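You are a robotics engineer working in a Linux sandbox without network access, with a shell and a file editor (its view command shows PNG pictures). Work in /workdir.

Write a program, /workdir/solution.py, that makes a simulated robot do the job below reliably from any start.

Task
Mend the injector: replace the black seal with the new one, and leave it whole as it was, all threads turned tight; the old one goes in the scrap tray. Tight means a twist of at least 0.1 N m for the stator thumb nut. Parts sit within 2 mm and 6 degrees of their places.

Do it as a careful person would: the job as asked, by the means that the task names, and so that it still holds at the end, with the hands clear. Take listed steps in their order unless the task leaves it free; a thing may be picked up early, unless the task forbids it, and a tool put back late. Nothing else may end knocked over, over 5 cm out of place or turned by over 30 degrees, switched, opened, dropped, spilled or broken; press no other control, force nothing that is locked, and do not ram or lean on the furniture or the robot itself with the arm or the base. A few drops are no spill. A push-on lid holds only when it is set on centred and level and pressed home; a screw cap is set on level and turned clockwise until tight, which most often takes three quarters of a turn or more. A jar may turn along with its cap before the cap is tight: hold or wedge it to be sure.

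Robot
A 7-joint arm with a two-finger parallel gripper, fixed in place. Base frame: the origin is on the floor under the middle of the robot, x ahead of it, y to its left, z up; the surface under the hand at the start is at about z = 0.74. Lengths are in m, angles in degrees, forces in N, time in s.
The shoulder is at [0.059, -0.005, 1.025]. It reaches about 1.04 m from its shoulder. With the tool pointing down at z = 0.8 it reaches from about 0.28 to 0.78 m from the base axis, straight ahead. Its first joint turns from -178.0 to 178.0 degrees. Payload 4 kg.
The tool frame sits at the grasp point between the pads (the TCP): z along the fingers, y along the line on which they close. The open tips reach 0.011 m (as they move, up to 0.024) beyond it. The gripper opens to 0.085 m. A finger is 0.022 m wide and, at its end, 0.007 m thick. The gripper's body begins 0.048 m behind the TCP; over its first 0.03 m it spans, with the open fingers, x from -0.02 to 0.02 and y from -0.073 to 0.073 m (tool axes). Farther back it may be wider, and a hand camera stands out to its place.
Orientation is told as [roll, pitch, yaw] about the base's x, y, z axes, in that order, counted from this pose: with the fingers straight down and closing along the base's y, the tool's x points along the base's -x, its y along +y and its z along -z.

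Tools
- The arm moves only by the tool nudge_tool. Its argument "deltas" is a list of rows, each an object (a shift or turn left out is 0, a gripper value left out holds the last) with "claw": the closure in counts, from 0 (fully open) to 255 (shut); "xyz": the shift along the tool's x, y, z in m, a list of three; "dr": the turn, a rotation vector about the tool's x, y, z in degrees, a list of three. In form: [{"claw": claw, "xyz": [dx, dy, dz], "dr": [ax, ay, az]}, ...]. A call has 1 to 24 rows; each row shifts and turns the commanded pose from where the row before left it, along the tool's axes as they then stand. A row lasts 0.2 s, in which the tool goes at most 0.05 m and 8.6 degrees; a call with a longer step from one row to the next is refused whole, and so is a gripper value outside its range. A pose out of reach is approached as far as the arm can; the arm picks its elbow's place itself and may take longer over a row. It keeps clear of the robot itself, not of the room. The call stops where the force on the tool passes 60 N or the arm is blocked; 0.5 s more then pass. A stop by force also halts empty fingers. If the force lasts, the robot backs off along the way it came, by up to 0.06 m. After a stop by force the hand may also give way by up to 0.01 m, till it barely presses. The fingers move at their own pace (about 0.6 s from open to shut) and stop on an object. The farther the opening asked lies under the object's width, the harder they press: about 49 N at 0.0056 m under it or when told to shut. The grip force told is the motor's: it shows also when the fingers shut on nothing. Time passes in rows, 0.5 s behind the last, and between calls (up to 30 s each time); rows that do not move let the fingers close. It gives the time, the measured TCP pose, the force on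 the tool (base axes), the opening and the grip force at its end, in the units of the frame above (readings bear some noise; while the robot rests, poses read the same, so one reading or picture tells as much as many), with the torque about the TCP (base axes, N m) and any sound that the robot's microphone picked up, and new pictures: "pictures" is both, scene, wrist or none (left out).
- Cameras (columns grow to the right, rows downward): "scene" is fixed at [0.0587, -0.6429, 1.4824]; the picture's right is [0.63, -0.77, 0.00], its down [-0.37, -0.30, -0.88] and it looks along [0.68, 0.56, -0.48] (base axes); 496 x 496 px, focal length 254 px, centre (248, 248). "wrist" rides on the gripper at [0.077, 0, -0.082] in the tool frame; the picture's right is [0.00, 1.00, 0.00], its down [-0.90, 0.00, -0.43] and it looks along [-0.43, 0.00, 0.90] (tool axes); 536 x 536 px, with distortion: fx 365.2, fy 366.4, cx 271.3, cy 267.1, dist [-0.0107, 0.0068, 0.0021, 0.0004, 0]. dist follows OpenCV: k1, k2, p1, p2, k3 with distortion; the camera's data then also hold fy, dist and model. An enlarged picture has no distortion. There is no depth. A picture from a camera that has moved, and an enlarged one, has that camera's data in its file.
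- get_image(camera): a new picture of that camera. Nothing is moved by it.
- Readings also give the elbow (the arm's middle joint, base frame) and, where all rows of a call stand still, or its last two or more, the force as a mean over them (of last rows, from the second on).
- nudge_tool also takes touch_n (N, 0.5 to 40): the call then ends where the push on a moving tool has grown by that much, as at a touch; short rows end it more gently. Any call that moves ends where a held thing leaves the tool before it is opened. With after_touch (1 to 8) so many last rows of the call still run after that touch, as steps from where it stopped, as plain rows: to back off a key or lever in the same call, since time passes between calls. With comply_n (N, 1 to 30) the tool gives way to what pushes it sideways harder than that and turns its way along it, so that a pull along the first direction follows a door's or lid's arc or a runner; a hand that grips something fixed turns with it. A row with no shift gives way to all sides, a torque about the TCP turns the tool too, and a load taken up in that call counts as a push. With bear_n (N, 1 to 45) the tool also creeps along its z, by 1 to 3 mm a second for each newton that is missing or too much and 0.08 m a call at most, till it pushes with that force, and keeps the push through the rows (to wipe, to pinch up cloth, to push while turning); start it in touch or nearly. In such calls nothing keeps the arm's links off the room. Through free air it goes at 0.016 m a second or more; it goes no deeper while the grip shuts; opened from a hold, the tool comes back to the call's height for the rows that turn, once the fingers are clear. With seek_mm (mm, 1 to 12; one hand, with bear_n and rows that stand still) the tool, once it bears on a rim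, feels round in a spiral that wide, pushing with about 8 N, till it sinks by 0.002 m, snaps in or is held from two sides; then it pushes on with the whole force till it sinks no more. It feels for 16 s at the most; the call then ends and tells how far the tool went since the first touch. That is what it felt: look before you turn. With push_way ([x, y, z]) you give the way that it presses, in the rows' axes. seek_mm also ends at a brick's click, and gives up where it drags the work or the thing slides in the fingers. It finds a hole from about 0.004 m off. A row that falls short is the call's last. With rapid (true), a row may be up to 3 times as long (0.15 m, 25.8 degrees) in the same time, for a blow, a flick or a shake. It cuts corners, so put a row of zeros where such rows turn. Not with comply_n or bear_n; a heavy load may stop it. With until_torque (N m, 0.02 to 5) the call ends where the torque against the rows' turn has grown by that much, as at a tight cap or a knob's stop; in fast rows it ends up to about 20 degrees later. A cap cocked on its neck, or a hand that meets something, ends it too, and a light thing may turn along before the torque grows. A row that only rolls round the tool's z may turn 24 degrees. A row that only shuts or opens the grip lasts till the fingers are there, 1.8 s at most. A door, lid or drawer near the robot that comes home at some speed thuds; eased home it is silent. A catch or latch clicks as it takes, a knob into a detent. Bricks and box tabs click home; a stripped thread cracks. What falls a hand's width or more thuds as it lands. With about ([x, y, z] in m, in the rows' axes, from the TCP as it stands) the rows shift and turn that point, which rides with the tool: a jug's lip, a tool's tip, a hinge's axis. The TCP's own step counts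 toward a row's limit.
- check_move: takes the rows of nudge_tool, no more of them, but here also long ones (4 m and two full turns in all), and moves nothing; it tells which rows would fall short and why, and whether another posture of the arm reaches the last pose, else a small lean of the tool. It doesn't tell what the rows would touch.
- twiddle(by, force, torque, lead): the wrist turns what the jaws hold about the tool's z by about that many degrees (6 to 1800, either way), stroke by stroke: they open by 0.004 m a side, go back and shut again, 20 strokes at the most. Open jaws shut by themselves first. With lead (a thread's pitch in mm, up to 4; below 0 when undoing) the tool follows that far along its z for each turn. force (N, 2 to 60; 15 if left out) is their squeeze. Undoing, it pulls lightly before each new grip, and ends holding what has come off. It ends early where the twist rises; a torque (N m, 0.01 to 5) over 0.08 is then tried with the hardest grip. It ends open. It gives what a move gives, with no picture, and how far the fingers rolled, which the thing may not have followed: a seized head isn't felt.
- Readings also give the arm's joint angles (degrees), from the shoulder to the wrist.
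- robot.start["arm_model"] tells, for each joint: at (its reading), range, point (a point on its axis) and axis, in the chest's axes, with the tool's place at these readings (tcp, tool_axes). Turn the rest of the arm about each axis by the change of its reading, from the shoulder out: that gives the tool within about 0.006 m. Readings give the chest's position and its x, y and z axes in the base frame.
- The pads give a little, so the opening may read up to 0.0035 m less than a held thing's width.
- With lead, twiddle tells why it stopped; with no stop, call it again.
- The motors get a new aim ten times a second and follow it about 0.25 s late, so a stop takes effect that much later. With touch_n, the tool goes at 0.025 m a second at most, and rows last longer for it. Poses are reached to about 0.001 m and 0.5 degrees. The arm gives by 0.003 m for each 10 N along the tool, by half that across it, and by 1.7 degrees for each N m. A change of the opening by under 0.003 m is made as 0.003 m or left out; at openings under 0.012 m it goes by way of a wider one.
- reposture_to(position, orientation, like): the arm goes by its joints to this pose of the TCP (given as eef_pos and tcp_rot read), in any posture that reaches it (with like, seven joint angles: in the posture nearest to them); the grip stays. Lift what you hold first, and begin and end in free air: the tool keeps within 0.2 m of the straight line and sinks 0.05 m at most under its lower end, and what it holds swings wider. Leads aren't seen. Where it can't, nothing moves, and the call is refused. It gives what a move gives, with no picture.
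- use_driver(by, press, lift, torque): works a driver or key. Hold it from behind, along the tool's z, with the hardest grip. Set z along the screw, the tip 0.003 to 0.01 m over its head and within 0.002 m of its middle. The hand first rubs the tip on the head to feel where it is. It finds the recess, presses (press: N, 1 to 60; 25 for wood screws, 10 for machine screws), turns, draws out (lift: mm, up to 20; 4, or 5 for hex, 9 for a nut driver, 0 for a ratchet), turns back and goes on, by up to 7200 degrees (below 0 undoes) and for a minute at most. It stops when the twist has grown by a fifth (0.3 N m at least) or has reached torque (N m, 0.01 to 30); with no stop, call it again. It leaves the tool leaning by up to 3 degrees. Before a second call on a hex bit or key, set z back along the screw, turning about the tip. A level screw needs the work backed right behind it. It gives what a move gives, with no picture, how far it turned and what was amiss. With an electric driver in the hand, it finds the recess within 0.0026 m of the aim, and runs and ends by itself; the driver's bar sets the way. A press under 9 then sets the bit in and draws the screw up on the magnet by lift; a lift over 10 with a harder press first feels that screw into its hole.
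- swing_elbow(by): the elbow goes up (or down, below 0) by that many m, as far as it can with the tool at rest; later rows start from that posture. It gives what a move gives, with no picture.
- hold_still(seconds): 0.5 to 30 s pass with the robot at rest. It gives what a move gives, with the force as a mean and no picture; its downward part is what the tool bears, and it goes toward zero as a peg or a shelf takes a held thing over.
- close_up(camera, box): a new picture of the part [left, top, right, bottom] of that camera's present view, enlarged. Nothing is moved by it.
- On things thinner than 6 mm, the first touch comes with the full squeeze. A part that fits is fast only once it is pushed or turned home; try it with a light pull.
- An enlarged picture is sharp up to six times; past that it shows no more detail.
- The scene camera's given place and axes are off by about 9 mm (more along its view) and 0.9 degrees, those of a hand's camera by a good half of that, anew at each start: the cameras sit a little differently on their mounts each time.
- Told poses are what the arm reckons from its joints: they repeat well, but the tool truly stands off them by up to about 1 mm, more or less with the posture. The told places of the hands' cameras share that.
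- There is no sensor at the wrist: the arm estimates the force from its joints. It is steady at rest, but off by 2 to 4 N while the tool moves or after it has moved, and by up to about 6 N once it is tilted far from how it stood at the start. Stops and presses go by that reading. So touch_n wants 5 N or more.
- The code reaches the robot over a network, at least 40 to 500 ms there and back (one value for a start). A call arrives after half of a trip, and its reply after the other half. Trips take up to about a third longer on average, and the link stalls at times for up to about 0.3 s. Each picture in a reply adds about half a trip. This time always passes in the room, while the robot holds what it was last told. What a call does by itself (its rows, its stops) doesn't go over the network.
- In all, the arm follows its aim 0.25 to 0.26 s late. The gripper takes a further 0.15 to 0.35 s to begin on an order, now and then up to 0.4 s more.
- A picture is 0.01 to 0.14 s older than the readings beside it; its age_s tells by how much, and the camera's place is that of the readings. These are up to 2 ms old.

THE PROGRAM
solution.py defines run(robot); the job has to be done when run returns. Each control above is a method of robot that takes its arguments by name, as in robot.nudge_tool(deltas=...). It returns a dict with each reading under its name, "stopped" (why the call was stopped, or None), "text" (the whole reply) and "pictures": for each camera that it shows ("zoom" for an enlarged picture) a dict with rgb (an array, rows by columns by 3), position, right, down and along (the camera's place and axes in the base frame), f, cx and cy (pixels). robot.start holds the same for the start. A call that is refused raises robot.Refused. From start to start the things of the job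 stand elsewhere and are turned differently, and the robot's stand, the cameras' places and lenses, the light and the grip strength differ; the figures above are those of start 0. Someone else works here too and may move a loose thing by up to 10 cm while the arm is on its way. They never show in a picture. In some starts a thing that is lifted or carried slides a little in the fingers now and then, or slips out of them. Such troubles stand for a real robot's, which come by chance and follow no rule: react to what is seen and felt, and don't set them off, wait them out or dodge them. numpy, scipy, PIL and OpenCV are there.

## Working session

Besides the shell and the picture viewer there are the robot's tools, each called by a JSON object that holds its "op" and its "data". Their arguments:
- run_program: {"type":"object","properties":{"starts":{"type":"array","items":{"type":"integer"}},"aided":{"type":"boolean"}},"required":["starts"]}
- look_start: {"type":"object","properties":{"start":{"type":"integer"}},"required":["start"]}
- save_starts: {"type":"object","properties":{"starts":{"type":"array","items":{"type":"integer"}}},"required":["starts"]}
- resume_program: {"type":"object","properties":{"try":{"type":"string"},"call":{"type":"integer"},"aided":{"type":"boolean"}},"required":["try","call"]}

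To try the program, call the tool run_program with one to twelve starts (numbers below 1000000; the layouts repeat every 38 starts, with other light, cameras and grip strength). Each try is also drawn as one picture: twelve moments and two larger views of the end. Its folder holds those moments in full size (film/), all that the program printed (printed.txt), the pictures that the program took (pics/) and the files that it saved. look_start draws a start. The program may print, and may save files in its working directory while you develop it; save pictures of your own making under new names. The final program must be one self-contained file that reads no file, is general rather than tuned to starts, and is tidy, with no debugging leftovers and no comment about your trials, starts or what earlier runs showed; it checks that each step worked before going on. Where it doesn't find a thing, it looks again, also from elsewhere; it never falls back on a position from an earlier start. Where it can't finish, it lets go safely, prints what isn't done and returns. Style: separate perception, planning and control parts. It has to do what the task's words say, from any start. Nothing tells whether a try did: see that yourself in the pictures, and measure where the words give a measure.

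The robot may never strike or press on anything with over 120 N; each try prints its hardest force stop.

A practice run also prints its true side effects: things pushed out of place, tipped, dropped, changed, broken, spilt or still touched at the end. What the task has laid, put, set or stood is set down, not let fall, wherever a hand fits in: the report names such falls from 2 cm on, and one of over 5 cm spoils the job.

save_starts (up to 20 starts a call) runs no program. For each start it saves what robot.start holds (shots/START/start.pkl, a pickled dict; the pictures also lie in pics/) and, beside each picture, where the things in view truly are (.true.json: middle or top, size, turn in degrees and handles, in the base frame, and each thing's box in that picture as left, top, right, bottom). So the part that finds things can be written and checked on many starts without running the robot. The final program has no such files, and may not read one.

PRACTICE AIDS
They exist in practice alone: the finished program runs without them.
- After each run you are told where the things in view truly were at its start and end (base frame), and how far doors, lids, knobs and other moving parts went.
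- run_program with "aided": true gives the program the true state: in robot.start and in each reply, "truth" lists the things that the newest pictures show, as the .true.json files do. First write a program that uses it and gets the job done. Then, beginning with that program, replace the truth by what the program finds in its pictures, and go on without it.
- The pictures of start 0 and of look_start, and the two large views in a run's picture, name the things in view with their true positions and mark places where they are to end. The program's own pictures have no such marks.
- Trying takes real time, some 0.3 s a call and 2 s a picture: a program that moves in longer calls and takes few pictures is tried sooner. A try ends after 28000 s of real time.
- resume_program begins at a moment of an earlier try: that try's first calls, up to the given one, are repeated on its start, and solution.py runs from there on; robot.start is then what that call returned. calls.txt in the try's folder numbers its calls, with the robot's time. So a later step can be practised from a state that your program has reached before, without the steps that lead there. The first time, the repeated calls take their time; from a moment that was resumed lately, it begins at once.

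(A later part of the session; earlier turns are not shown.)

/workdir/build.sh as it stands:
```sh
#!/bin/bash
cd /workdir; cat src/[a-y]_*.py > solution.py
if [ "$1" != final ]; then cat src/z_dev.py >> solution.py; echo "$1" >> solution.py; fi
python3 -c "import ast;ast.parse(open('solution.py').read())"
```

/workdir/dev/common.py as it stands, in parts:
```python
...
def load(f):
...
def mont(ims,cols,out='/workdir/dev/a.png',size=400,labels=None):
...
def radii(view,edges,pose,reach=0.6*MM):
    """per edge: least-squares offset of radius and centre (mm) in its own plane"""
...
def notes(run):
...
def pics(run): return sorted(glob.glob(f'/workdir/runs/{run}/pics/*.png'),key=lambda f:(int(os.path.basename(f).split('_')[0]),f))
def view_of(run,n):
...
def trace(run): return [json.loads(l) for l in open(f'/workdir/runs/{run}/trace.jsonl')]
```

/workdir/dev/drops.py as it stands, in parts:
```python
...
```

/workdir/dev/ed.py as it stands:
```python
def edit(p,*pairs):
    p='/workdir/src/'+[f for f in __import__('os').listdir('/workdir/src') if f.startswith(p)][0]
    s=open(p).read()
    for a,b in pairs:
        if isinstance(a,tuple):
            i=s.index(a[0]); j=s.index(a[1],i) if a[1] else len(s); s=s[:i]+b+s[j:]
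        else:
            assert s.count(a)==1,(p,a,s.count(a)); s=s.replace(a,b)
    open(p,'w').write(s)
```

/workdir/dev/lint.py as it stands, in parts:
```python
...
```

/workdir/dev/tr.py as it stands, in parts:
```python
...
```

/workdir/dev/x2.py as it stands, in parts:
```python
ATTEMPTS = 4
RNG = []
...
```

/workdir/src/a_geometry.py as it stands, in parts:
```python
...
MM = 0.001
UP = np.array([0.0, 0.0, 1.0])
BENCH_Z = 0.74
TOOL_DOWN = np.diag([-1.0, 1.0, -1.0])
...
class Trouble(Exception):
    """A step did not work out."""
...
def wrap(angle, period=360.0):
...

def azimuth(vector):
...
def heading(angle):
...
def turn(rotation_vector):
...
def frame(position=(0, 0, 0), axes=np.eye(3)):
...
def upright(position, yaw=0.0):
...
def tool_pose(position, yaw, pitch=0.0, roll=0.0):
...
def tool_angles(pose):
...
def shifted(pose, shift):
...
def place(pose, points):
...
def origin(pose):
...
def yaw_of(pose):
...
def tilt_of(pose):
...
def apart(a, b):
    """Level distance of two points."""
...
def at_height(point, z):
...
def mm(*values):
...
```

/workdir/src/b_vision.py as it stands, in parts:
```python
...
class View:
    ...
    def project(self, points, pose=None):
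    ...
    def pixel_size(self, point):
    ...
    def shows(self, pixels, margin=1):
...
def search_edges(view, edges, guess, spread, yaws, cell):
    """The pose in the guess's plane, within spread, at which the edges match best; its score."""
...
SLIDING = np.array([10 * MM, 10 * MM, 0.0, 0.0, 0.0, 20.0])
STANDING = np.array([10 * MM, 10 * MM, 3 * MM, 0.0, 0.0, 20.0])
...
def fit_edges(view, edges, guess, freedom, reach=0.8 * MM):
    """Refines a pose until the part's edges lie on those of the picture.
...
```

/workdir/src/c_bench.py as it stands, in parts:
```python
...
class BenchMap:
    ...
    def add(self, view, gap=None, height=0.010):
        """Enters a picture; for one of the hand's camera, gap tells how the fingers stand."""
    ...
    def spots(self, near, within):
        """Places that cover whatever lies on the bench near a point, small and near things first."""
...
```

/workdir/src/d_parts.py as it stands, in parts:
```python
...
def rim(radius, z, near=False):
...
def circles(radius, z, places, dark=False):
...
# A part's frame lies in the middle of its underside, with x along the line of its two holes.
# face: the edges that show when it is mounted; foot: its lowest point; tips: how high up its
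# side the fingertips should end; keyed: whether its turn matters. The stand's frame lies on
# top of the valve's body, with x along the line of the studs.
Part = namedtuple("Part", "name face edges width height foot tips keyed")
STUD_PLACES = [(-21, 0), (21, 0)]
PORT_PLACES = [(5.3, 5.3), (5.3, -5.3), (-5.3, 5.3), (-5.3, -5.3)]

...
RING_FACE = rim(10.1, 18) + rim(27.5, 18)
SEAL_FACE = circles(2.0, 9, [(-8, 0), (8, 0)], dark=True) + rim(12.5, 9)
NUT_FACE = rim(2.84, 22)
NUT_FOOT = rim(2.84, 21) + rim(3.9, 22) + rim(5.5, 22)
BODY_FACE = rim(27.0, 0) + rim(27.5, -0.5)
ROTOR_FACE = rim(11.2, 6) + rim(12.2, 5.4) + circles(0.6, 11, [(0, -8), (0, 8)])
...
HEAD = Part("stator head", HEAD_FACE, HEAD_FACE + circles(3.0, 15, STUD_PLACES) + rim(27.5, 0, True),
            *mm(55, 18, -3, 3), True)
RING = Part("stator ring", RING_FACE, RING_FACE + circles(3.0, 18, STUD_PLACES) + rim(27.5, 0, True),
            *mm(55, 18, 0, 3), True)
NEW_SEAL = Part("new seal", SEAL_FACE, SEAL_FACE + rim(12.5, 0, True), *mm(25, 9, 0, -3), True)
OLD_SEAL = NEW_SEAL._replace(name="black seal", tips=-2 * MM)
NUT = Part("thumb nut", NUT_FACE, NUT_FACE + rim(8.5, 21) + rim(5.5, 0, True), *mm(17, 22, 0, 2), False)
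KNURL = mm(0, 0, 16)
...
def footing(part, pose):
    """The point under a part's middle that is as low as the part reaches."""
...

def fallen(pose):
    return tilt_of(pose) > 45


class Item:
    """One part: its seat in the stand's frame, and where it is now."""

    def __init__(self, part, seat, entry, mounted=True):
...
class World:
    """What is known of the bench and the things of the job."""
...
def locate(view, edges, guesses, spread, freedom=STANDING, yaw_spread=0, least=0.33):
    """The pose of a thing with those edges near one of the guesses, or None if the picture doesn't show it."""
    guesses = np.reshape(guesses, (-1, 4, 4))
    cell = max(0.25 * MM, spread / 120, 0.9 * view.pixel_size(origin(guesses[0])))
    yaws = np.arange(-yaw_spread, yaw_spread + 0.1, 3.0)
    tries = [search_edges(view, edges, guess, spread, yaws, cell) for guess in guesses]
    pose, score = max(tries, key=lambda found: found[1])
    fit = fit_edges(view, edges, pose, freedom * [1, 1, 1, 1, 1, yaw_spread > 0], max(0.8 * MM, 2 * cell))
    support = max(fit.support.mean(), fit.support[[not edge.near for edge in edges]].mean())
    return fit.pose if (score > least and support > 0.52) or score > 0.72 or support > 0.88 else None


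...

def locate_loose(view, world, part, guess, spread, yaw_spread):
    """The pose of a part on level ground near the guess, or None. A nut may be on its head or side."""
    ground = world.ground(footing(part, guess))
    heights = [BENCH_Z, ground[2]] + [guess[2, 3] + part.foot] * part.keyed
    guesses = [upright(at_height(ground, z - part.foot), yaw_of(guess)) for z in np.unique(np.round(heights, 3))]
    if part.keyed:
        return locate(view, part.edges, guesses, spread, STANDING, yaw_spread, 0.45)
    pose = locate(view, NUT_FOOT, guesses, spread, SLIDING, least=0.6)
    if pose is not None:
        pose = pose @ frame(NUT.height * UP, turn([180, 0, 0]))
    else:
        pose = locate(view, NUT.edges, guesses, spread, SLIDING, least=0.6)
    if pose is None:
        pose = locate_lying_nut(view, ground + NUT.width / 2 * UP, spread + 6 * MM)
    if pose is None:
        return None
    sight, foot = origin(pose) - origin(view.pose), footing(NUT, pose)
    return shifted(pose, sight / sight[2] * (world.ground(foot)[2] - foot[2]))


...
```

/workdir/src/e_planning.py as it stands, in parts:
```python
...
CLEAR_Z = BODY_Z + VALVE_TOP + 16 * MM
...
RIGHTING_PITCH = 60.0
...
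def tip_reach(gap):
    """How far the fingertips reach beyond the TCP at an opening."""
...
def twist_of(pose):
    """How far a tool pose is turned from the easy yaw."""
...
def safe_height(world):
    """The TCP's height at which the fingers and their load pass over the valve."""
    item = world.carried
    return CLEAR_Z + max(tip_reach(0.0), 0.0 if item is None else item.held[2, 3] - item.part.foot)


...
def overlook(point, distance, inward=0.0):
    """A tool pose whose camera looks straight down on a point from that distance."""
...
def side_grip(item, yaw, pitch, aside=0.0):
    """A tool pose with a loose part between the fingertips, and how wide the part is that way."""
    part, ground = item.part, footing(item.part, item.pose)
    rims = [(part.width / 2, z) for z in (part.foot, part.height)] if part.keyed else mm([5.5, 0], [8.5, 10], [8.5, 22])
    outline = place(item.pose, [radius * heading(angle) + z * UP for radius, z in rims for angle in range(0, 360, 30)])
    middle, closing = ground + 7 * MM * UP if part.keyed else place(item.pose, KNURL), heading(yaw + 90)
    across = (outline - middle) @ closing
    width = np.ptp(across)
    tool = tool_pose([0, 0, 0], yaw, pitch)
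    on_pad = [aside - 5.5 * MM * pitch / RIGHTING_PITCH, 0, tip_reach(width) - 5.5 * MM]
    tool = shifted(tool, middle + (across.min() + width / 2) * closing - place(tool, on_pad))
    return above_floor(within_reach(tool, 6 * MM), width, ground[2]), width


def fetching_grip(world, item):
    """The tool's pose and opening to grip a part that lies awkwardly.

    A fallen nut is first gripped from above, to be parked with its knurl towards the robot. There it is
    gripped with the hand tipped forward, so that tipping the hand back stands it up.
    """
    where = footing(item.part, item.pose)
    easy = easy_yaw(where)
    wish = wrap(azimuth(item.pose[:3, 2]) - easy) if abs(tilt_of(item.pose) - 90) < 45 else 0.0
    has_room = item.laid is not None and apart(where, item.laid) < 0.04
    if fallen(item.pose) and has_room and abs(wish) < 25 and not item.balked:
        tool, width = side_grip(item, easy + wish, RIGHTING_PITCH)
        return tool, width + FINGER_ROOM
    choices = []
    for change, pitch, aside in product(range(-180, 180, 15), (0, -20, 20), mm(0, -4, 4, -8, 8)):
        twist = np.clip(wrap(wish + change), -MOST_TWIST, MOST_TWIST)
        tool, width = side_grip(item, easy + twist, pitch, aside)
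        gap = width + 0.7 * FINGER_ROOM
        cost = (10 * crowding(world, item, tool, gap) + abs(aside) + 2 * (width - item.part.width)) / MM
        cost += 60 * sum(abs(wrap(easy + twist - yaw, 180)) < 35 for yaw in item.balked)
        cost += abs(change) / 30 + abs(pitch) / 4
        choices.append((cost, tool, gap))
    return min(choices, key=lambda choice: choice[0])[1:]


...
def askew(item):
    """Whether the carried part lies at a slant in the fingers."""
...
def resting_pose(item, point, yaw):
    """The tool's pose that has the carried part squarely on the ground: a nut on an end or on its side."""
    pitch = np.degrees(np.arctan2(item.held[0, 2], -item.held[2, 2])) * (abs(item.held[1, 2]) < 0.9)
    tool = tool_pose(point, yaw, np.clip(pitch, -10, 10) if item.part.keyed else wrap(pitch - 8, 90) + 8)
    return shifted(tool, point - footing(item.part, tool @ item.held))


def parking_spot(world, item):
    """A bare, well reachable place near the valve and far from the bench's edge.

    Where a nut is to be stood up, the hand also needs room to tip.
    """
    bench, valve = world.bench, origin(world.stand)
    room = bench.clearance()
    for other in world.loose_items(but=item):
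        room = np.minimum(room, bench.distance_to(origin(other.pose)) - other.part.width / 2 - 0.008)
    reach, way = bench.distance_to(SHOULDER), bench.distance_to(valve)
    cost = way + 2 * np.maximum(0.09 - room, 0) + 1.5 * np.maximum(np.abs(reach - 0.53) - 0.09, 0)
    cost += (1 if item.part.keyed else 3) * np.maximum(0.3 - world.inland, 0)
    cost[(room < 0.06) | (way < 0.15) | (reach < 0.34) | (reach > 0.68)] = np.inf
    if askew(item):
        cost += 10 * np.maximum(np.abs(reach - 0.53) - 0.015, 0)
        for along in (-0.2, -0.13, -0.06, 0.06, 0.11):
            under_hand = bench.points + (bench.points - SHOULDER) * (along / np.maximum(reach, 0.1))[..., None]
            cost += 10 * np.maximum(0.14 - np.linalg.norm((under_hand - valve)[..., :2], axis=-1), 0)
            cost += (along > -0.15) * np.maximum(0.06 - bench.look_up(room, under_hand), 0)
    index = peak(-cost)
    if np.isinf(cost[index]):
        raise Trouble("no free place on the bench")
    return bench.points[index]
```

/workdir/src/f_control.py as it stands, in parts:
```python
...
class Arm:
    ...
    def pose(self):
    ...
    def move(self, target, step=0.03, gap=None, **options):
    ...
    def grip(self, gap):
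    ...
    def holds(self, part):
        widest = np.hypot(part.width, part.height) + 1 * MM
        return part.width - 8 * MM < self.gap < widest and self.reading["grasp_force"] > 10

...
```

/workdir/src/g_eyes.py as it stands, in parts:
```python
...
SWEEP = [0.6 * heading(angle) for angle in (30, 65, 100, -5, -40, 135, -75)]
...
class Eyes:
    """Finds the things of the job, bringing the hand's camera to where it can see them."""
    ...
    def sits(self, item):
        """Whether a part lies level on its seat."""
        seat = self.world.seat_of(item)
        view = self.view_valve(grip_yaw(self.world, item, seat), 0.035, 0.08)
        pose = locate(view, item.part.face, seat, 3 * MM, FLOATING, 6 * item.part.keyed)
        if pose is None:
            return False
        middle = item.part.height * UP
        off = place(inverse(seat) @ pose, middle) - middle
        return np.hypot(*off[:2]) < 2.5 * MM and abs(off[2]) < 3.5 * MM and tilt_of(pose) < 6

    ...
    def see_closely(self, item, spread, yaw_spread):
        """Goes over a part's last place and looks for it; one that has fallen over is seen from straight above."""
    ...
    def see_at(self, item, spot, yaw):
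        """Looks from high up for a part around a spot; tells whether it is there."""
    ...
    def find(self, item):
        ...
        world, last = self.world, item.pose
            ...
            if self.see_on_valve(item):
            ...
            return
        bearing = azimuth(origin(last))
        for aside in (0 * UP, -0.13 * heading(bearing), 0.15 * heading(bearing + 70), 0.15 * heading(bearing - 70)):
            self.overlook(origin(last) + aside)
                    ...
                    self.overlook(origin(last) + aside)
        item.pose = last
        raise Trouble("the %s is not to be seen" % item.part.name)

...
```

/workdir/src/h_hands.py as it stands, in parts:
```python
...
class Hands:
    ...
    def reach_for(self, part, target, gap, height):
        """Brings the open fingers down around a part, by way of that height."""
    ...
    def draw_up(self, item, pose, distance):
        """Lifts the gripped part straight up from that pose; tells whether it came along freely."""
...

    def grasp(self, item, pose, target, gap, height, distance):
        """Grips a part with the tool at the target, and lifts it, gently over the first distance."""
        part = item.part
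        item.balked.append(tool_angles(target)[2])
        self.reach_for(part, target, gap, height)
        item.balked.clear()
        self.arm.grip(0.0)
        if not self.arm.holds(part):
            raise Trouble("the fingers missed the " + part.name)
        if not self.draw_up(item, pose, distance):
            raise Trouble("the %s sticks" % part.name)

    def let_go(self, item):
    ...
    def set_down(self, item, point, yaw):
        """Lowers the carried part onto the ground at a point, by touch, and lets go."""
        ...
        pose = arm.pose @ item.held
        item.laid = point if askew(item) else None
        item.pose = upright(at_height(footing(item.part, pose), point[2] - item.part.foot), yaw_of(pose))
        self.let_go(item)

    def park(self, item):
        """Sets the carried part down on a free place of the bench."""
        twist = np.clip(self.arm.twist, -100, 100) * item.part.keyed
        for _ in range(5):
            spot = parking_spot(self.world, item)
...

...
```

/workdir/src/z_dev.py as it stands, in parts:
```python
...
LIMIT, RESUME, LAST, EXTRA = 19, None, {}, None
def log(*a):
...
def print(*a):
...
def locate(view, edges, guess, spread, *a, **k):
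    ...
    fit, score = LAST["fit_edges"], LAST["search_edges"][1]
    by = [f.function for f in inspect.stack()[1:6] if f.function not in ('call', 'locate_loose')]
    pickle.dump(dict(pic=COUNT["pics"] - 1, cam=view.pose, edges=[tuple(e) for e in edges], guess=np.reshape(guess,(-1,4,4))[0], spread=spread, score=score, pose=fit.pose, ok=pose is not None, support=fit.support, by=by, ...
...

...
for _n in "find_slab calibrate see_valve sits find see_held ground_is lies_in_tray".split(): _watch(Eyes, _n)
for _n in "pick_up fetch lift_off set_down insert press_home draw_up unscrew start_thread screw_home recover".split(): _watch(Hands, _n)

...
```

```bash
cd /workdir; cat > dev/t19.py <<'EOF'
exec(open('dev/common.py').read())
B={'stator ring':rim(27.5,18)+rim(14.6,18)+circles(4.2,18,STUD_PLACES)+rim(27.5,0,True),
   'stator head':rim(27.5,18)+rim(8.3,21)+circles(4.2,18,STUD_PLACES)+rim(27.5,3,True),
   'black seal':rim(12.5,9)+circles(3.2,9,[(-8,0),(8,0)])+rim(12.5,0,True)}
UPR={'stator ring':RING,'stator head':HEAD,'black seal':NEW_SEAL}
for run,n,t in pickle.load(open('dev/inv.pkl','rb')):
    vw=view_of(run,n); g=upright(at_height(t['centre'],BENCH_Z)); E=B[t['name']]
    if not vw.shows(vw.project(np.array(t['centre'])),130): continue
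    cell=max(.3*MM,.9*vw.pixel_size(origin(g)))
    p,s=search_edges(vw,E,g,0.012,np.arange(-90,91,3),cell); f=fit_edges(vw,E,p,STANDING)
    P=UPR[t['name']]; p2,s2=search_edges(vw,P.edges,shifted(g,-P.foot*UP),0.012,np.arange(-90,91,3),cell)
    print(run[4:],n['pic'],t['name'][-4:],'d%.0f'%(np.linalg.norm(origin(n['cam'])-origin(g))/MM),'back %.2f up %.2f'%(s,s2),f.support.round(1),'z%.1f'%((f.pose[2,3]-BENCH_Z)/MM),radii(vw,E,f.pose)[:,0].round(2))
EOF
python3 dev/t19.py
```

```text
start11 53 seal d171 back 0.91 up 0.76 [1.  1.  0.9 1. ] z0.7 [12.51  3.27  3.27 12.51]
start11 52 seal d258 back 0.94 up 0.77 [1. 1. 1. 1.] z0.9 [12.5   3.27  3.27 12.6 ]
start11 51 seal d509 back 0.75 up 0.80 [1.  0.9 0.8 1. ] z-0.8 [12.48  3.23  3.24 12.53]
start11 55 seal d173 back 0.95 up 0.73 [1.  0.9 0.9 0. ] z0.4 [12.5   3.27  3.27   nan]
start11 54 seal d258 back 0.92 up 0.76 [1. 1. 1. 1.] z0.6 [12.5   3.25  3.25 12.59]
start11 76 ring d251 back 0.81 up 0.66 [0.8 1.  0.6 0.6 0. ] z-0.0 [27.47 14.73  4.35  4.36   nan]
start11 75 ring d455 back 0.80 up 0.65 [0.8 1.  1.  0.9 0.4] z0.2 [27.46 14.71  4.35  4.35   nan]
start11 92 ring d174 back 0.75 up 0.60 [0.9 0.8 0.4 0.6 1. ] z-0.2 [27.5  14.74  4.37  4.36 27.65]
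start11 82 ring d174 back 0.78 up 0.69 [1.  0.8 0.4 0.5 0.8] z0.2 [27.5  14.74  4.37  4.36 27.39]
start11 91 ring d251 back 0.84 up 0.73 [0.9 1.  0.9 0.9 0. ] z-0.4 [27.47 14.73  4.35  4.35   nan]
start11 81 ring d251 back 0.91 up 0.78 [0.9 1.  0.9 0.9 0. ] z-0.1 [27.47 14.72  4.34  4.35   nan]
start11 98 ring d173 back 0.81 up 0.66 [0.9 0.8 0.6 0.4 0.9] z-0.4 [27.5  14.75  4.36  4.37 27.68]
start11 97 ring d250 back 0.91 up 0.79 [0.9 1.  0.7 0.6 0. ] z-0.4 [27.48 14.73  4.36  4.36   nan]
start11 94 ring d251 back 0.94 up 0.74 [1.  1.  0.9 0.8 0. ] z-0.7 [27.48 14.71  4.35  4.34   nan]
start11 96 ring d462 back 0.95 up 0.71 [1.  1.  1.  1.  0.7] z-0.9 [27.46 14.68  4.33  4.32 27.81]
start6 285 head d476 back 0.71 up 0.21 [1.  0.9 0.8 0.8 1. ] z-0.5 [27.5   8.28  4.35  4.35 27.39]
start9 237 head d436 back 0.83 up 0.25 [1.  0.7 0.7 1.  0. ] z0.2 [27.5   8.48  4.36  4.34   nan]
start9 151 head d437 back 0.83 up 0.26 [1.  0.6 0.8 1.  0. ] z0.4 [27.5   8.28  4.35  4.35   nan]
start9 324 head d437 back 0.83 up 0.26 [1.  0.7 0.7 1.  0. ] z0.0 [27.5   8.48  4.36  4.35   nan]
```

```bash
cd /workdir; cat > dev/e1.py <<'EOF'
exec(open('dev/ed.py').read())
edit('d_',
('''# face: the edges that show when it is mounted; foot: its lowest point; tips: how high up its
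# side the fingertips should end; keyed: whether its turn matters. The stand's frame lies on
# top of the valve's body, with x along the line of the studs.
Part = namedtuple("Part", "name face edges width height foot tips keyed")
''','''# face: the edges that show when it is mounted; edges: those of the loose part; back: those that
# it shows upside down, with heights over the ground; foot: its lowest point; tips: how high up
# its side the fingertips should end; keyed: whether its turn matters. The stand's frame lies on
# top of the valve's body, with x along the line of the studs.
Part = namedtuple("Part", "name face edges back width height foot tips keyed")
'''),
('''PORT_PLACES =''','''PIN_PLACES = [(-8, 0), (8, 0)]
PORT_PLACES ='''),
('''circles(2.0, 9, [(-8, 0), (8, 0)], dark=True)''','''circles(2.0, 9, PIN_PLACES, dark=True)'''),
('''NUT_FOOT = rim(2.84, 21) + rim(3.9, 22) + rim(5.5, 22)
''','''HEAD_BACK = circles(4.35, 18, STUD_PLACES) + rim(8.4, 21) + rim(27.5, 18) + rim(27.5, 3, True)
RING_BACK = circles(4.35, 18, STUD_PLACES) + rim(14.7, 18) + rim(27.5, 18) + rim(27.5, 0, True)
SEAL_BACK = circles(3.27, 9, PIN_PLACES) + rim(12.5, 9) + rim(12.5, 0, True)
NUT_BACK = rim(2.84, 21) + rim(3.9, 22) + rim(5.5, 22)
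'''),
('''            *mm(55, 18, -3, 3), True)''','''            HEAD_BACK, *mm(55, 18, -3, 3), True)'''),
('''            *mm(55, 18, 0, 3), True)''','''            RING_BACK, *mm(55, 18, 0, 3), True)'''),
('''rim(12.5, 0, True), *mm(25, 9, 0, -3), True)''','''rim(12.5, 0, True), SEAL_BACK, *mm(25, 9, 0, -3), True)'''),
('''name="black seal", tips=-2 * MM)''','''name="black seal", back=None, tips=-2 * MM)      # may lie either way up'''),
('''rim(5.5, 0, True), *mm(17, 22, 0, 2), False)''','''rim(5.5, 0, True), NUT_BACK,
           *mm(17, 22, 0, 2), False)'''),
('''def fallen(pose):
    return tilt_of(pose) > 45
''','''def fallen(pose):
    return tilt_of(pose) > 45


def on_its_side(pose):
    return 45 < tilt_of(pose) < 135
'''),
('''or score > 0.72 or''','''or score > least + 0.4 or'''),
(('''def locate_loose(''','''    if pose is None:
        pose = locate_lying_nut'''),'''def locate_loose(view, world, part, guess, spread, yaw_spread):
    """The pose of a part on level ground near the guess, or None. It may be upside down, a nut also on its side."""
    foot = footing(part, guess)
    ground = world.ground(foot)
    heights = np.unique(np.round([BENCH_Z, ground[2]] + [foot[2]] * part.keyed, 3))

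    def standing(edges, lowest, least):
        guesses = [upright(at_height(ground, z - lowest), yaw_of(guess)) for z in heights]
        freedom = STANDING if part.keyed else SLIDING
        return locate(view, edges, guesses, spread, freedom, yaw_spread * part.keyed, least)

    pose = standing(part.back, 0.0, 0.6) if part.back else None
    if pose is not None:
        pose = pose @ frame(part.height * UP, turn([180, 0, 0]))
    else:
        pose = standing(part.edges, part.foot, 0.45 if part.keyed else 0.6)
    if part.keyed:
        return pose
'''))
edit('e_',
('''    return CLEAR_Z + max(tip_reach(0.0), 0.0 if item is None else item.held[2, 3] - item.part.foot)
''','''    hanging = 0.0 if item is None else -footing(item.part, frame(axes=TOOL_DOWN) @ item.held)[2]
    return CLEAR_Z + max(tip_reach(0.0), hanging)
'''),
('''    middle, closing = ground + 7 * MM * UP if part.keyed else place(item.pose, KNURL), heading(yaw + 90)
''','''    middle, closing = outline.mean(0) if part.keyed else place(item.pose, KNURL), heading(yaw + 90)
'''),
('''    A fallen nut is first gripped from above, to be parked with its knurl towards the robot. There it is
    gripped with the hand tipped forward, so that tipping the hand back stands it up.
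''','''    One that has fallen over is first gripped from above and laid where there is room, a nut with its
    knurl towards the robot. There it is gripped with the hand tipped forward, so that tipping the hand
    back raises it by a quarter turn.
'''),
('''if abs(tilt_of(item.pose) - 90) < 45 else 0.0''','''if on_its_side(item.pose) else 0.0'''),
('''squarely on the ground: a nut on an end or on its side."""''','''squarely on the ground, on an end or on its side."""'''),
('''np.clip(pitch, -10, 10) if item.part.keyed else wrap(pitch - 8, 90) + 8)''','''wrap(pitch - 8, 90) + 8)'''),
('''Where a nut is to be stood up''','''Where a part is to be stood up'''))
edit('f_',
('''        widest = np.hypot(part.width, part.height) + 1 * MM
        return part.width - 8 * MM < self.gap < widest and''','''        narrowest = part.width - (5 if part.keyed else 8) * MM
        widest = np.hypot(part.width, part.height) + 1 * MM
        return narrowest < self.gap < widest and'''))
edit('g_',
('''FLOATING, 6 * item.part.keyed)''','''FLOATING, 6 * item.part.keyed, 0.72)'''),
(('''        bearing = azimuth(origin(last))
''','''        item.pose = last
'''),'''        near, bearing = origin(last), azimuth(origin(last))
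        around = [near, near - 0.13 * heading(bearing)] + [near + 0.15 * heading(bearing + a) for a in (70, -70)]
        for point in around + sorted(SWEEP, key=partial(apart, near))[:4]:
            self.overlook(point)
            for spot in list(world.bench.spots(point, 0.3))[:25]:
                if self.see_at(item, spot, yaw_of(last)):
                    if self.see_closely(item, 0.02, 9):
                        return
                    self.overlook(point)
'''))
edit('h_',
('''    def grasp(self, item, pose, target, gap, height, distance):
        """Grips a part with the tool at the target, and lifts it, gently over the first distance."""
        part = item.part
        item.balked.append(tool_angles(target)[2])
        self.reach_for(part, target, gap, height)
        item.balked.clear()
        self.arm.grip(0.0)
        if not self.arm.holds(part):
            raise Trouble("the fingers missed the " + part.name)
        if not self.draw_up(item, pose, distance):
            raise Trouble("the %s sticks" % part.name)
''','''    def take_hold(self, item, pose, distance):
        """Closes the fingers on a part at that pose and lifts it, gently over the first distance."""
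        self.arm.grip(0.0)
        if not self.arm.holds(item.part):
            raise Trouble("the fingers missed the " + item.part.name)
        if not self.draw_up(item, pose, distance):
            raise Trouble("the %s sticks" % item.part.name)

    def grasp(self, item, pose, target, gap, height, distance):
        """Brings the tool to the target by way of that height, and takes the part."""
        item.balked.append(tool_angles(target)[2])
        self.reach_for(item.part, target, gap, height)
        item.balked.clear()
        self.take_hold(item, pose, distance)

    def shift_grip(self, item, yaw):
        """Lets a disc stand on its rim between the fingers, tips the hand forward about it and takes it again."""
        self.arm.grip(self.arm.gap + 8 * MM)
        item.held = None
        self.arm.move(side_grip(item, yaw, RIGHTING_PITCH, 8 * MM)[0], touch_n=20)
        self.take_hold(item, item.pose, 0.012)
'''),
('''        item.laid = point if askew(item) else None
''','''        if item.part.keyed and on_its_side(pose):
            item.pose = shifted(pose, (point[2] - footing(item.part, pose)[2]) * UP)
            self.shift_grip(item, yaw)
            return self.set_down(item, point, yaw)
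        item.laid = point if askew(item) else None
'''),
('''        twist = np.clip(self.arm.twist, -100, 100) * item.part.keyed
''','''        twist = np.clip(self.arm.twist, -100, 100) if item.part.keyed and not askew(item) else 0.0
'''))
edit('z_',("'call', 'locate_loose')","'call', 'locate_loose', 'standing')"))
EOF
python3 dev/e1.py; ./build.sh final; python3 dev/lint.py
cat > dev/t20.py <<'EOF'
exec(open('dev/common.py').read())
import time
PARTS={'stator ring':RING,'stator head':HEAD,'black seal':NEW_SEAL,'new seal':NEW_SEAL}
def world(run):
    w=World(); st=pickle.load(open(f'runs/{run}/state1.pkl','rb')); w.stand,w.tray,w.board=st['world'][:3]; return w
res=[]
for run,n,t in pickle.load(open('dev/inv.pkl','rb')):
    vw=view_of(run,n); g=upright(at_height(t['centre'],BENCH_Z))
    if not vw.shows(vw.project(np.array(t['centre'])),130): continue
    p=locate_loose(vw,world(run),PARTS[t['name']],g,0.035,90); res.append(None if p is None else (int(tilt_of(p)),round(apart(origin(p),t['centre'])/MM)))
print(res)
res=[];t0=time.time()
for run in ('017_start74','017_start80','017_start87','017_start92','015_start61','018_start9'):
    seen=set()
    for n in notes(run):
        if n['by'][0] in('see_loose','see_at') and n['ok'] and len(n['edges'])>3 and n['pic'] not in seen:
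            seen.add(n['pic']); P={4:NEW_SEAL,5:RING,9:HEAD}[len(n['edges'])]; vw=view_of(run,n)
            g=shifted(n['pose'],P.foot*UP); p,s=search_edges(vw,P.back,g,0.01,np.arange(-90,91,3),max(.3*MM,.9*vw.pixel_size(origin(g)))); f=fit_edges(vw,P.back,p,STANDING)
            res.append((P.name[-4:],round(s,2),round(float(f.support[:-1].mean()),2)))
for k in ('seal','ring','head'): print(sorted([r for r in res if r[0]==k],key=lambda r:-r[1])[:4])
EOF
python3 dev/t20.py
```

```text
unused ['_', '__init__']
long [] 1677
[(179, 1), (180, 1), (180, 3), (179, 0), (180, 1), (180, 1), (180, 1), (179, 1), (179, 1), (180, 1), (179, 0), (180, 0), (180, 1), (180, 1), (179, 1), (179, 0), (180, 2), (180, 2), (179, 2)]
[('seal', 0.55, 0.42), ('seal', 0.55, 0.43), ('seal', 0.55, 0.42), ('seal', 0.55, 0.42)]
[('ring', 0.47, 0.39), ('ring', 0.41, 0.38), ('ring', 0.4, 0.37), ('ring', 0.4, 0.38)]
[('head', 0.4, 0.4), ('head', 0.39, 0.4), ('head', 0.39, 0.39), ('head', 0.39, 0.38)]
```

```bash
cd /workdir; sed -i 's/standing(part.back, 0.0, 0.6)/standing(part.back, 0.0, 0.66)/' src/d_parts.py; sed -i 's/^ATTEMPTS = 4/ATTEMPTS = 5/' dev/x2.py; sed -i 's/for _n in "pick_up fetch /for _n in "shift_grip pick_up fetch /' src/z_dev.py
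cat >> dev/x2.py <<'EOF'
_find = Eyes.find
def _once(self, item):
    if LAST.get("lost"): raise Trouble("lost")
    try: return _find(self, item)
    except Trouble as t:
        if "not to be seen" in str(t): LAST["lost"] = 1
        raise
Eyes.find = _once
_print = print
def print(*a):
    if "lost" not in str(a[-1]): _print(*[str(x)[:44] for x in a])
EOF
./build.sh "$(cat dev/x2.py; echo 'SEED, CHANCE, LIMIT = 1, 0.6, 9')"
```

```text
(no output)
```

{"op": "run_program", "data": {"starts": [0,4,6,8,9,11], "aided": true}}

```text
start 0: the program ran to its end; ended at 885 s after 487 calls; force stops 0; side effects: none; picture: runs/019_start0/film.png
truly, at the start (base frame, m): valve stand middle [0.618, -0.107, 0.791], turned -52.0 degrees; stator ring middle [0.618, -0.107, 0.811], turned -52.0 degrees; stator head middle [0.618, -0.107, 0.827], turned -52.0 degrees; stator thumb nut middle [0.605, -0.091, 0.846], turned -52.0 degrees; stator thumb nut middle [0.631, -0.124, 0.846], turned -52.0 degrees; scrap top [0.534, 0.093, 0.744], turned -164.0 degrees
truly, at the end (base frame, m): valve stand middle [0.618, -0.107, 0.791], turned -52.0 degrees; stator ring middle [0.552, 0.214, 0.767], turned -19.0 degrees; stator head middle [0.512, -0.299, 0.75], turned -75.0 degrees; stator thumb nut middle [0.493, -0.193, 0.751], turned 32.0 degrees; stator thumb nut middle [0.48, -0.046, 0.751], turned 62.0 degrees; scrap top [0.534, 0.093, 0.744], turned -164.0 degrees
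Trouble: dropped stator ring
Trouble: dropped black seal
Trouble: the new seal is not to be seen
Not done: put on the new seal; put on the st

start 4: the program ran to its end; ended at 873 s after 361 calls; force stops 0; side effects: none; picture: runs/019_start4/film.png
truly, at the start (base frame, m): valve stand middle [0.226, 0.603, 0.791], turned -51.0 degrees; new seal middle [-0.134, 0.532, 0.759], turned -25.0 degrees; stator ring middle [0.226, 0.603, 0.811], turned -51.0 degrees; stator head middle [0.226, 0.603, 0.827], turned -51.0 degrees; stator thumb nut middle [0.213, 0.619, 0.846], turned -51.0 degrees; stator thumb nut middle [0.239, 0.587, 0.846], turned -51.0 degrees; scrap top [0.004, 0.503, 0.744], turned -3.0 degrees; scrap tray middle [0.004, 0.503, 0.754], turned -3.0 degrees; seal board middle [-0.134, 0.532, 0.747], turned -25.0 degrees
truly, at the end (base frame, m): valve stand middle [0.226, 0.603, 0.791], turned -51.0 degrees; new seal middle [-0.134, 0.532, 0.76], turned -25.0 degrees; stator ring middle [0.227, 0.603, 0.811], turned -51.0 degrees; stator thumb nut middle [-0.014, 0.617, 0.751], turned -16.0 degrees; black seal middle [0.226, 0.603, 0.812], turned -51.0 degrees; scrap top [0.004, 0.503, 0.744], turned -3.0 degrees; seal board middle [-0.134, 0.532, 0.747], turned -25.0 degrees
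Trouble: a part slipped from the fingers
Trouble: dropped stator head
Trouble: the stator head is not to be seen
Not done: take off the stator head; take off

start 6: the program ran to its end; ended at 679 s after 428 calls; force stops 0; side effects: none; picture: runs/019_start6/film.png
truly, at the start (base frame, m): valve stand middle [0.518, 0.266, 0.791], turned -61.0 degrees; new seal middle [0.272, 0.52, 0.759], turned -45.0 degrees; stator ring middle [0.518, 0.266, 0.811], turned -61.0 degrees; stator head middle [0.518, 0.266, 0.827], turned -61.0 degrees; stator thumb nut middle [0.508, 0.284, 0.846], turned -61.0 degrees; stator thumb nut middle [0.529, 0.248, 0.846], turned -61.0 degrees; scrap top [0.47, 0.454, 0.744], turned 37.0 degrees; seal board middle [0.272, 0.52, 0.747], turned -45.0 degrees
truly, at the end (base frame, m): valve stand middle [0.518, 0.266, 0.791], turned -61.0 degrees; new seal middle [0.272, 0.52, 0.759], turned -45.0 degrees; stator ring middle [0.524, 0.114, 0.749], turned -76.0 degrees; stator head middle [0.34, 0.422, 0.75], turned -24.0 degrees; stator thumb nut middle [0.602, 0.141, 0.751], turned -6.0 degrees; stator thumb nut middle [0.398, 0.357, 0.751], turned 25.0 degrees; black seal middle [0.261, 0.162, 0.744], turned -95.0 degrees; scrap top [0.47, 0.454, 0.744], turned 37.0 degrees
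Trouble: dropped stator head
Trouble: dropped black seal
Trouble: the black seal is not to be seen
Not done: lay the black seal in the scrap tr

start 8: the program ran to its end; ended at 778 s after 299 calls; force stops 0; side effects: none; picture: runs/019_start8/film.png
truly, at the start (base frame, m): valve stand middle [0.586, 0.348, 0.791], turned -9.0 degrees; new seal middle [0.233, 0.569, 0.759], turned -35.0 degrees; stator ring middle [0.586, 0.348, 0.811], turned -9.0 degrees; stator head middle [0.586, 0.348, 0.827], turned -9.0 degrees; stator thumb nut middle [0.566, 0.351, 0.846], turned -9.0 degrees; stator thumb nut middle [0.607, 0.344, 0.846], turned -9.0 degrees; scrap top [0.363, 0.479, 0.744], turned -53.0 degrees; seal board middle [0.233, 0.569, 0.747], turned -35.0 degrees; scrap tray middle [0.363, 0.479, 0.754], turned -53.0 degrees
truly, at the end (base frame, m): valve stand middle [0.586, 0.348, 0.791], turned -9.0 degrees; new seal middle [0.233, 0.57, 0.759], turned -36.0 degrees; stator ring middle [0.586, 0.348, 0.811], turned -9.0 degrees; stator thumb nut middle [0.62, 0.19, 0.751], turned 72.0 degrees; stator thumb nut middle [0.437, 0.363, 0.751], turned 97.0 degrees; black seal middle [0.586, 0.348, 0.812], turned -9.0 degrees; scrap top [0.37, 0.472, 0.744], turned -59.0 degrees
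Trouble: dropped stator head
Trouble: a part slipped from the fingers
Trouble: the stator head is not to be seen
Not done: take off the stator head; take off

start 9: the program ran to its end; ended at 811 s after 451 calls; force stops 0; side effects: none; picture: runs/019_start9/film.png
truly, at the start (base frame, m): valve stand middle [0.649, 0.239, 0.791], turned -84.0 degrees; new seal middle [0.436, 0.53, 0.759], turned -29.0 degrees; stator ring middle [0.649, 0.239, 0.811], turned -84.0 degrees; stator head middle [0.649, 0.239, 0.827], turned -84.0 degrees; stator thumb nut middle [0.647, 0.26, 0.846], turned -84.0 degrees; stator thumb nut middle [0.652, 0.218, 0.846], turned -84.0 degrees; scrap top [0.539, 0.454, 0.744], turned -128.0 degrees; seal board middle [0.436, 0.53, 0.747], turned -29.0 degrees
truly, at the end (base frame, m): valve stand middle [0.648, 0.237, 0.791], turned -84.0 degrees; stator ring middle [0.648, 0.237, 0.811], turned -83.0 degrees; stator head middle [0.648, 0.238, 0.828], turned 96.0 degrees; stator thumb nut middle [0.523, 0.323, 0.751], turned 12.0 degrees; scrap top [0.54, 0.454, 0.744], turned -128.0 degrees; scrap tray middle [0.54, 0.454, 0.754], turned -128.0 degrees
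Trouble: dropped stator ring
Trouble: dropped stator head
The injector is mended.

start 11: the program ran to its end; ended at 705 s after 388 calls; force stops 0; side effects: none; picture: runs/019_start11/film.png
truly, at the start (base frame, m): valve stand middle [0.635, 0.309, 0.791], turned -78.0 degrees; new seal middle [0.235, 0.544, 0.759], turned -73.0 degrees; stator ring middle [0.635, 0.309, 0.811], turned -78.0 degrees; stator head middle [0.635, 0.309, 0.827], turned -78.0 degrees; scrap top [0.392, 0.457, 0.744], turned -23.0 degrees
truly, at the end (base frame, m): valve stand middle [0.635, 0.309, 0.791], turned -78.0 degrees; stator ring middle [0.516, 0.413, 0.749], turned -65.0 degrees; stator head middle [0.512, 0.221, 0.75], turned -80.0 degrees; black seal middle [0.396, 0.454, 0.748], turned -125.0 degrees; scrap top [0.392, 0.457, 0.744], turned -23.0 degrees
Trouble: dropped black seal
Trouble: dropped new seal
Trouble: the new seal is not to be seen
Not done: put on the new seal; put on the st
```

```bash
cd /workdir; python3 dev/drops.py 019 | cut -c1-110; cat > dev/f.sh <<'EOF'
#!/bin/bash
# f.sh run from-call to-call : compact log
grep -v "NONE\|ground_is True\|RAISED\|draw_up .* True\| recover\|see_held\|=== step\|see_valve\|sits " /workdir/runs/$1/log.txt | awk -v a=$2 -v b=$3 '{c=substr($1,2)+0} c>=a&&c<=b' | sed -E 's/ t[0-9]+ r[0-9]+ +/ /; s/ +/ /g; s/\[ /[/g; s/ \]/]/g; s/thumb nut/nut/; s/array//g; s/stator //g; s/see_loose //' | cut -c1-115
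EOF
chmod +x dev/f.sh; echo; dev/f.sh 019_start0 140 500 | grep -v " ok " | head -40; echo; dev/f.sh 019_start8 115 300 | head -14
```

```text
start0 c153 stator ring r 52 [([110, 48, 9], 180)] ['dropped black seal', 'the new seal is not to be seen']
start0 c266 black seal r 15 [([-20, -309, 4], 180)] ['the new seal is not to be seen', 'Not done: put on the n
start11 c160 black seal r 26 [([25, 105, 5], 0)] ['dropped new seal', 'the new seal is not to be seen']
start11 c226 new seal r 38 [([126, -40, 12], 90)] ['the new seal is not to be seen', 'Not done: put on the new
start4 c205 stator head r 31 [([-645, -583, 27], 90)] ['the stator head is not to be seen', 'Not done: take of
start6 c113 stator head r 17 [([10, 129, 10], 180)] ['dropped black seal', 'the black seal is not to be seen']
start6 c247 black seal r 40 [([-34, -275, 4], 180)] ['the black seal is not to be seen', 'Not done: lay the bl
start8 c107 stator head r 29 [([50, -83, 10], 180)] ['a part slipped from the fingers', 'the stator head is no
start9 c238 stator ring r 28 [([-74, 124, 9], 180)] ['dropped stator head', 'The injector is mended.']
start9 c352 stator head r 56 [([148, -4, 10], 180)] ['The injector is mended.']

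c147 p21 lift_off ring held [0.3 -0.52 22.69] lean 0.3
c153 p23 DROP ring r 52 [(([109.78, 50.77, -52.44]), 180)]
c153 p23 PRINT Trouble: dropped ring
c164 p27 find ring [722.63 -163.49 757.26] tilt 180 az 113
c183 p28 set_down ring [496.66 314.35 740.] tilt 0 az -0
c183 p28 fetch ring 
c188 p30 find ring [497.23 314.91 756.94] tilt 180 az 162
c207 p31 shift_grip ring held [6.25 -0.29 21.59] lean 29.8
c214 p31 set_down ring [467.84 313.61 740.] tilt 0 az 0
c214 p31 set_down ring [467.84 313.61 740.] tilt 0 az 0
c214 p31 fetch ring 
c217 p32 find ring [468.04 312.79 739.36] tilt 0 az 0
c230 p34 pick_up ring held [0.17 -0.37 22.89] lean 0.2
c242 p36 set_down ring [552.33 214.67 740.] tilt 0 az -0
c260 p38 lift_off black seal held [0.59 -0.32 21.51] lean 1.2
c266 p40 DROP black seal r 15 [(([-16.91, -308.65, -57.44]), 180)]
c266 p40 PRINT Trouble: dropped black seal
c307 p73 find black seal [359.41 -281.74 739.8] tilt 0 az 0
c319 p76 pick_up black seal held [-0.17 -0.12 24.66] lean 0.1
c329 p78 set_down black seal [536.21 90.36 744.] tilt 0 az 0
c332 p79 lies_in_tray black seal True
c476 p212 PRINT Trouble: the new seal is not to be seen
c487 p212 PRINT Not done: put on the new seal; put on the st

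c121 p27 see_at find ok 0.87 [1. 1. 0.62 1. 0.96] d [7.37 -19.44 0.52] yaw 85.0 tilt 0.0
c123 p28 see_closely ok 0.91 [1. 1. 0.66 1. 0.] d [-0.1 -0.31 0.36] yaw 0.0 tilt 0.0
c123 p28 find head [622.17 258.12 758.36] tilt 180 az -21
c139 p29 set_down head [128.85 538.31 743.] tilt 0 az 0
c139 p29 fetch head 
c142 p30 see_closely ok 0.78 [0.77 0.76 0.72 0.96 0.] d [0.48 0.65 0.33] yaw -3.4 tilt 0.0
c144 p31 see_closely ok 0.88 [0.93 0.92 0.5 0.97 0.] d [-0.31 -0.46 0.03] yaw 0.0 tilt 0.0
c144 p31 find head [128.63 538.43 758.03] tilt 180 az 3
c155 p32 PRINT Trouble: a part slipped from the fingers
c292 p155 PRINT Trouble: the head is not to be seen
c299 p155 PRINT Not done: take off the head; take off
```

```bash
cd /workdir; python3 dev/tr.py 019_start0 230 242 x | cut -c1-190; cat > dev/t21.py <<'EOF'
exec(open('dev/common.py').read())
run='019_start0'; P=pics(run); tr=trace(run)
col=np.array([[90,90,160],[150,200,120],[30,30,30],[220,30,30],[230,230,230]],np.uint8)
ims=[]
for k in (4,5):
    st=pickle.load(open(f'runs/{run}/state{k}.pkl','rb')); ims.append(np.ascontiguousarray(col[st['world'][3]][::-1][120:360,180:420]))
ims.append(load(P[35])['rgb'])
print(st['world'][2][:3,3])
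mont(ims,3,size=420)
EOF
python3 dev/t21.py
```

```text
230 close_up pic 34 ['see_held', 'draw_up']
231 t530 ['move', 'travel', 'hover'] 14x{xyz:[-15.5,20.1,0.0],dr:[-0.0,-0.0,2.5]}  [531.4, 241.8, 895.7] [-0.2, -0.4, -105.6] F [-2.9, -2.0, -1.5] g 0.0548 48.1 j7 175.4  
232 get_image pic 35 ['map_bench', 'ground_is']
233 t532 ['move', 'travel', 'set_down'] 10x{xyz:[-11.0,21.4,0.0],dr:[-0.0,0.1,2.5]}  [534.3, 238.0, 896.1] [-0.2, -0.4, -106.4] F [-0.6, -2.2, -1.9] g 0.0548 48.1 j7 175.3  
234 t533 ['move', 'travel', 'set_down'] 15x{xyz:[-6.9,14.1,6.2],dr:[-0.0,0.0,1.6]} {'touch_n': 12} [539.9, 230.6, 893.4] [-0.5, -0.2, -107.6] F [-1.4, -3.2, -1.4] g 0.0548 48.1 j7 175.4  
235 close_up pic 36 ['see_held', 'set_down']
236 t534 ['move', 'travel', 'set_down'] 9x{xyz:[-11.2,22.7,-0.2],dr:[-0.0,0.1,2.5]}  [544.0, 225.8, 893.2] [-0.5, -0.5, -108.7] F [-1.1, -0.7, -1.8] g 0.0548 48.7 j7 175.4  
237 t536 ['move', 'travel', 'set_down'] 14x{xyz:[-6.6,14.4,8.5],dr:[-0.0,0.1,1.5]} {'touch_n': 12} [553.2, 214.3, 884.9] [-0.4, -0.1, -110.5] F [-2.0, -0.8, -0.6] g 0.0548 47.9 j7 175.5  
238 t542 ['move', 'rise', 'lower'] 24x{xyz:[0.0,0.0,4.0],dr:[0.0,0.0,-0.0]} {'touch_n': 6} [552.3, 214.6, 789.0] [-0.4, -0.1, -110.5] F [-1.3, -0.2, -1.3] g 0.0548 49.0 j7 175.0  
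239 t543 ['move', 'rise', 'lower'] 13x{xyz:[0.0,0.0,4.0],dr:[0.0,0.0,0.0]} {'touch_n': 6} [552.3, 214.4, 785.9] [-0.4, -0.1, -110.4] F [-1.5, -1.5, -2.2] g 0.0548 48.3 j7 174.9 stopped in ro
240 t544 ['move', 'rise', 'lower'] 13x{xyz:[0.0,0.0,3.7],dr:[0.0,0.0,0.0]} {'touch_n': 10} [552.7, 214.4, 785.0] [-0.4, -0.1, -110.5] F [-2.1, -1.3, -1.1] g 0.0548 49.1 j7 175.0 stopped in r
241 t546 ['grip', 'let_go', 'set_down'] 1x{claw:49}  [552.2, 214.9, 785.2] [-0.4, -0.1, -110.5] F [-2.9, -0.4, -0.9] g 0.0692 0.0 j7 174.9  
242 t547 ['move', 'rise', 'let_go'] 4x{xyz:[-0.0,-0.0,-3.7],dr:[0.0,0.0,0.0]}  [551.6, 214.5, 799.5] [-0.4, -0.1, -110.5] F [-1.8, -2.6, 1.8] g 0.0692 0.1 j7 175.0  
[0.548 0.218 0.74 ]
```

View /workdir/dev/a.png

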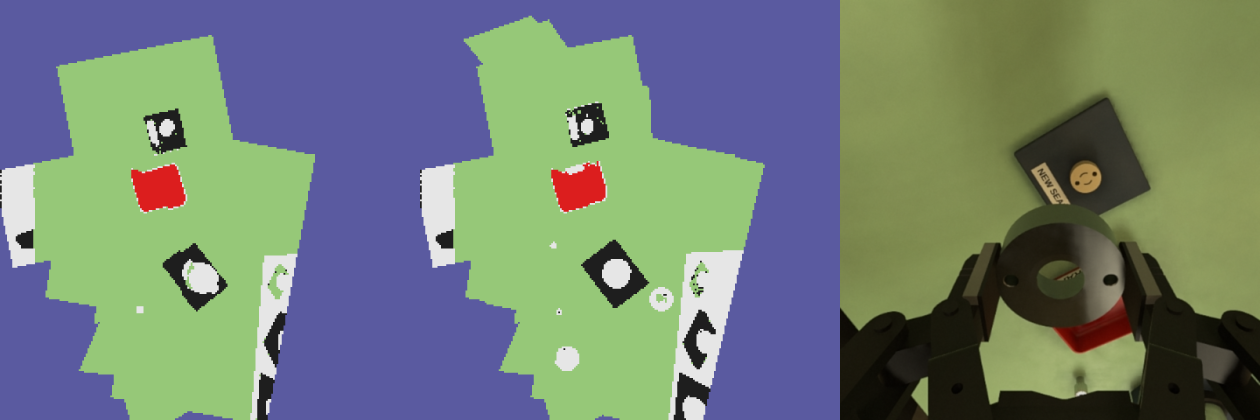

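```bash
cd /workdir; cat > dev/t22.py <<'EOF'
exec(open('dev/common.py').read())
def tw(r):
    a=r['tcp_rot']; return twist_of(tool_pose(r['eef_pos'],a[2],a[1],a[0]))
tr=trace('019_start0')
for r in tr:
    if r['n'] in (147,164,170,183,190,196,202,207,214,216,218,229,231,233) and 'eef_pos' in r:
        print(r['n'],r['by'][3:5],np.round(r['joint angles']).astype(int),'twist %.0f'%tw(r),[ (k,str(v)[:150]) for k,v in r.items() if k.startswith('out of')])
for run in sorted(os.listdir('runs')):
    if run[:3]<'015' or not os.path.exists(f'runs/{run}/trace.jsonl'): continue
    tr=[r for r in trace(run) if 'eef_pos' in r]
    oo=[(r['n'],r['by'][2:4][-1],int(r['joint angles'][6])) for r in tr if any(k.startswith('out of') for k in r)]
    off=[wrap(r['joint angles'][6]-tw(r)) for r in tr]
    print(run[:3]+run[9:],'%d..%d'%(min(off),max(off)),len(oo),oo[:2] or '',end=' | ')
EOF
python3 dev/t22.py
```

```text
170 ['reach_for', 'grasp'] [-21  69 -22  44  22  70  -8] twist 0 []
183 ['let_go', 'set_down'] [ 19  52 -30  86  32  50 -24] twist -0 []
190 ['reach_for', 'grasp'] [ 57  65  28 140   6 -82 -26] twist 0 []
196 ['hover', 'ground_is'] [ 11  33 -41  96  25  60 -22] twist -0 []
202 ['lower', 'set_down'] [ 31  71 -21  45  17  97  -8] twist 0 []
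207 ['draw_up', 'take_hold'] [-10  78 -87 145 -35 -90  77] twist 0 []
214 ['let_go', 'set_down'] [  20   80  -63   47 -128 -105  155] twist -0 []
216 ['hover', 'see_closely'] [   2   85 -116   88  -94 -117  175] twist 54 [('out of reach, approached as far as the arm can', 'row 11 (row 11: joint 6, 7 at its end (1 is at the shoulder); short by 0.003 m and 4.0 degrees)')]
218 ['pick_up', 'take'] [   3   83 -112   87  -96 -113  171] twist 47 []
229 ['draw_up', 'take_hold'] [   3   76 -101   84 -103 -103  174] twist 46 []
231 ['hover', 'ground_is'] [  -2   86 -117   80  -89 -118  175] twist 47 [('out of reach, approached as far as the arm can', 'row 4 (row 4: joint 6, 7 at its end (1 is at the shoulder); short by 0.007 m and 0.0 degrees)')]
233 ['set_down', 'park'] [  -2   86 -117   80  -89 -117  175] twist 47 [('out of reach, approached as far as the arm can', 'row 1 (row 1: joint 6, 7 at its end (1 is at the shoulder); short by 0.019 m and 2.0 degrees)')]
01538 -41..39 0  | 01559 -30..19 0  | 01561 -45..37 0  | 01567 -34..33 0  | 01568 -101..28 0  | 01571 -64..48 0  | 01572 -27..23 0  | 01574 -15..18 0  | 01774 -20..17 0  | 01778 -34..35 0  | 01780 -32..31 0  | 01782 -46..43 0  | 01784 -33..31 0  | 01785 -27..28 0  | 01787 -35..25 0  | 01789 -51..48 0  | 01791 -27..26 0  | 01792 -32..33 0  | 01793 -26..23 0  | 01794 -46..37 0  | 0180 -37..39 0  | 01811 -26..25 0  | 01813 -47..48 0  | 0182 -37..35 0  | 0184 -30..30 0  | 0186 -41..45 0  | 0188 -29..32 0  | 0189 -27..27 0  | 0190 -38..157 6 [(216, 'hover', 175), (231, 'hover', 175)] | 01911 -29..25 0  | 0194 -45..30 0  | 0196 -40..43 0  | 0198 -42..31 0  | 0199 -28..160 1 [(404, 'draw_up', 90)] | 
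```

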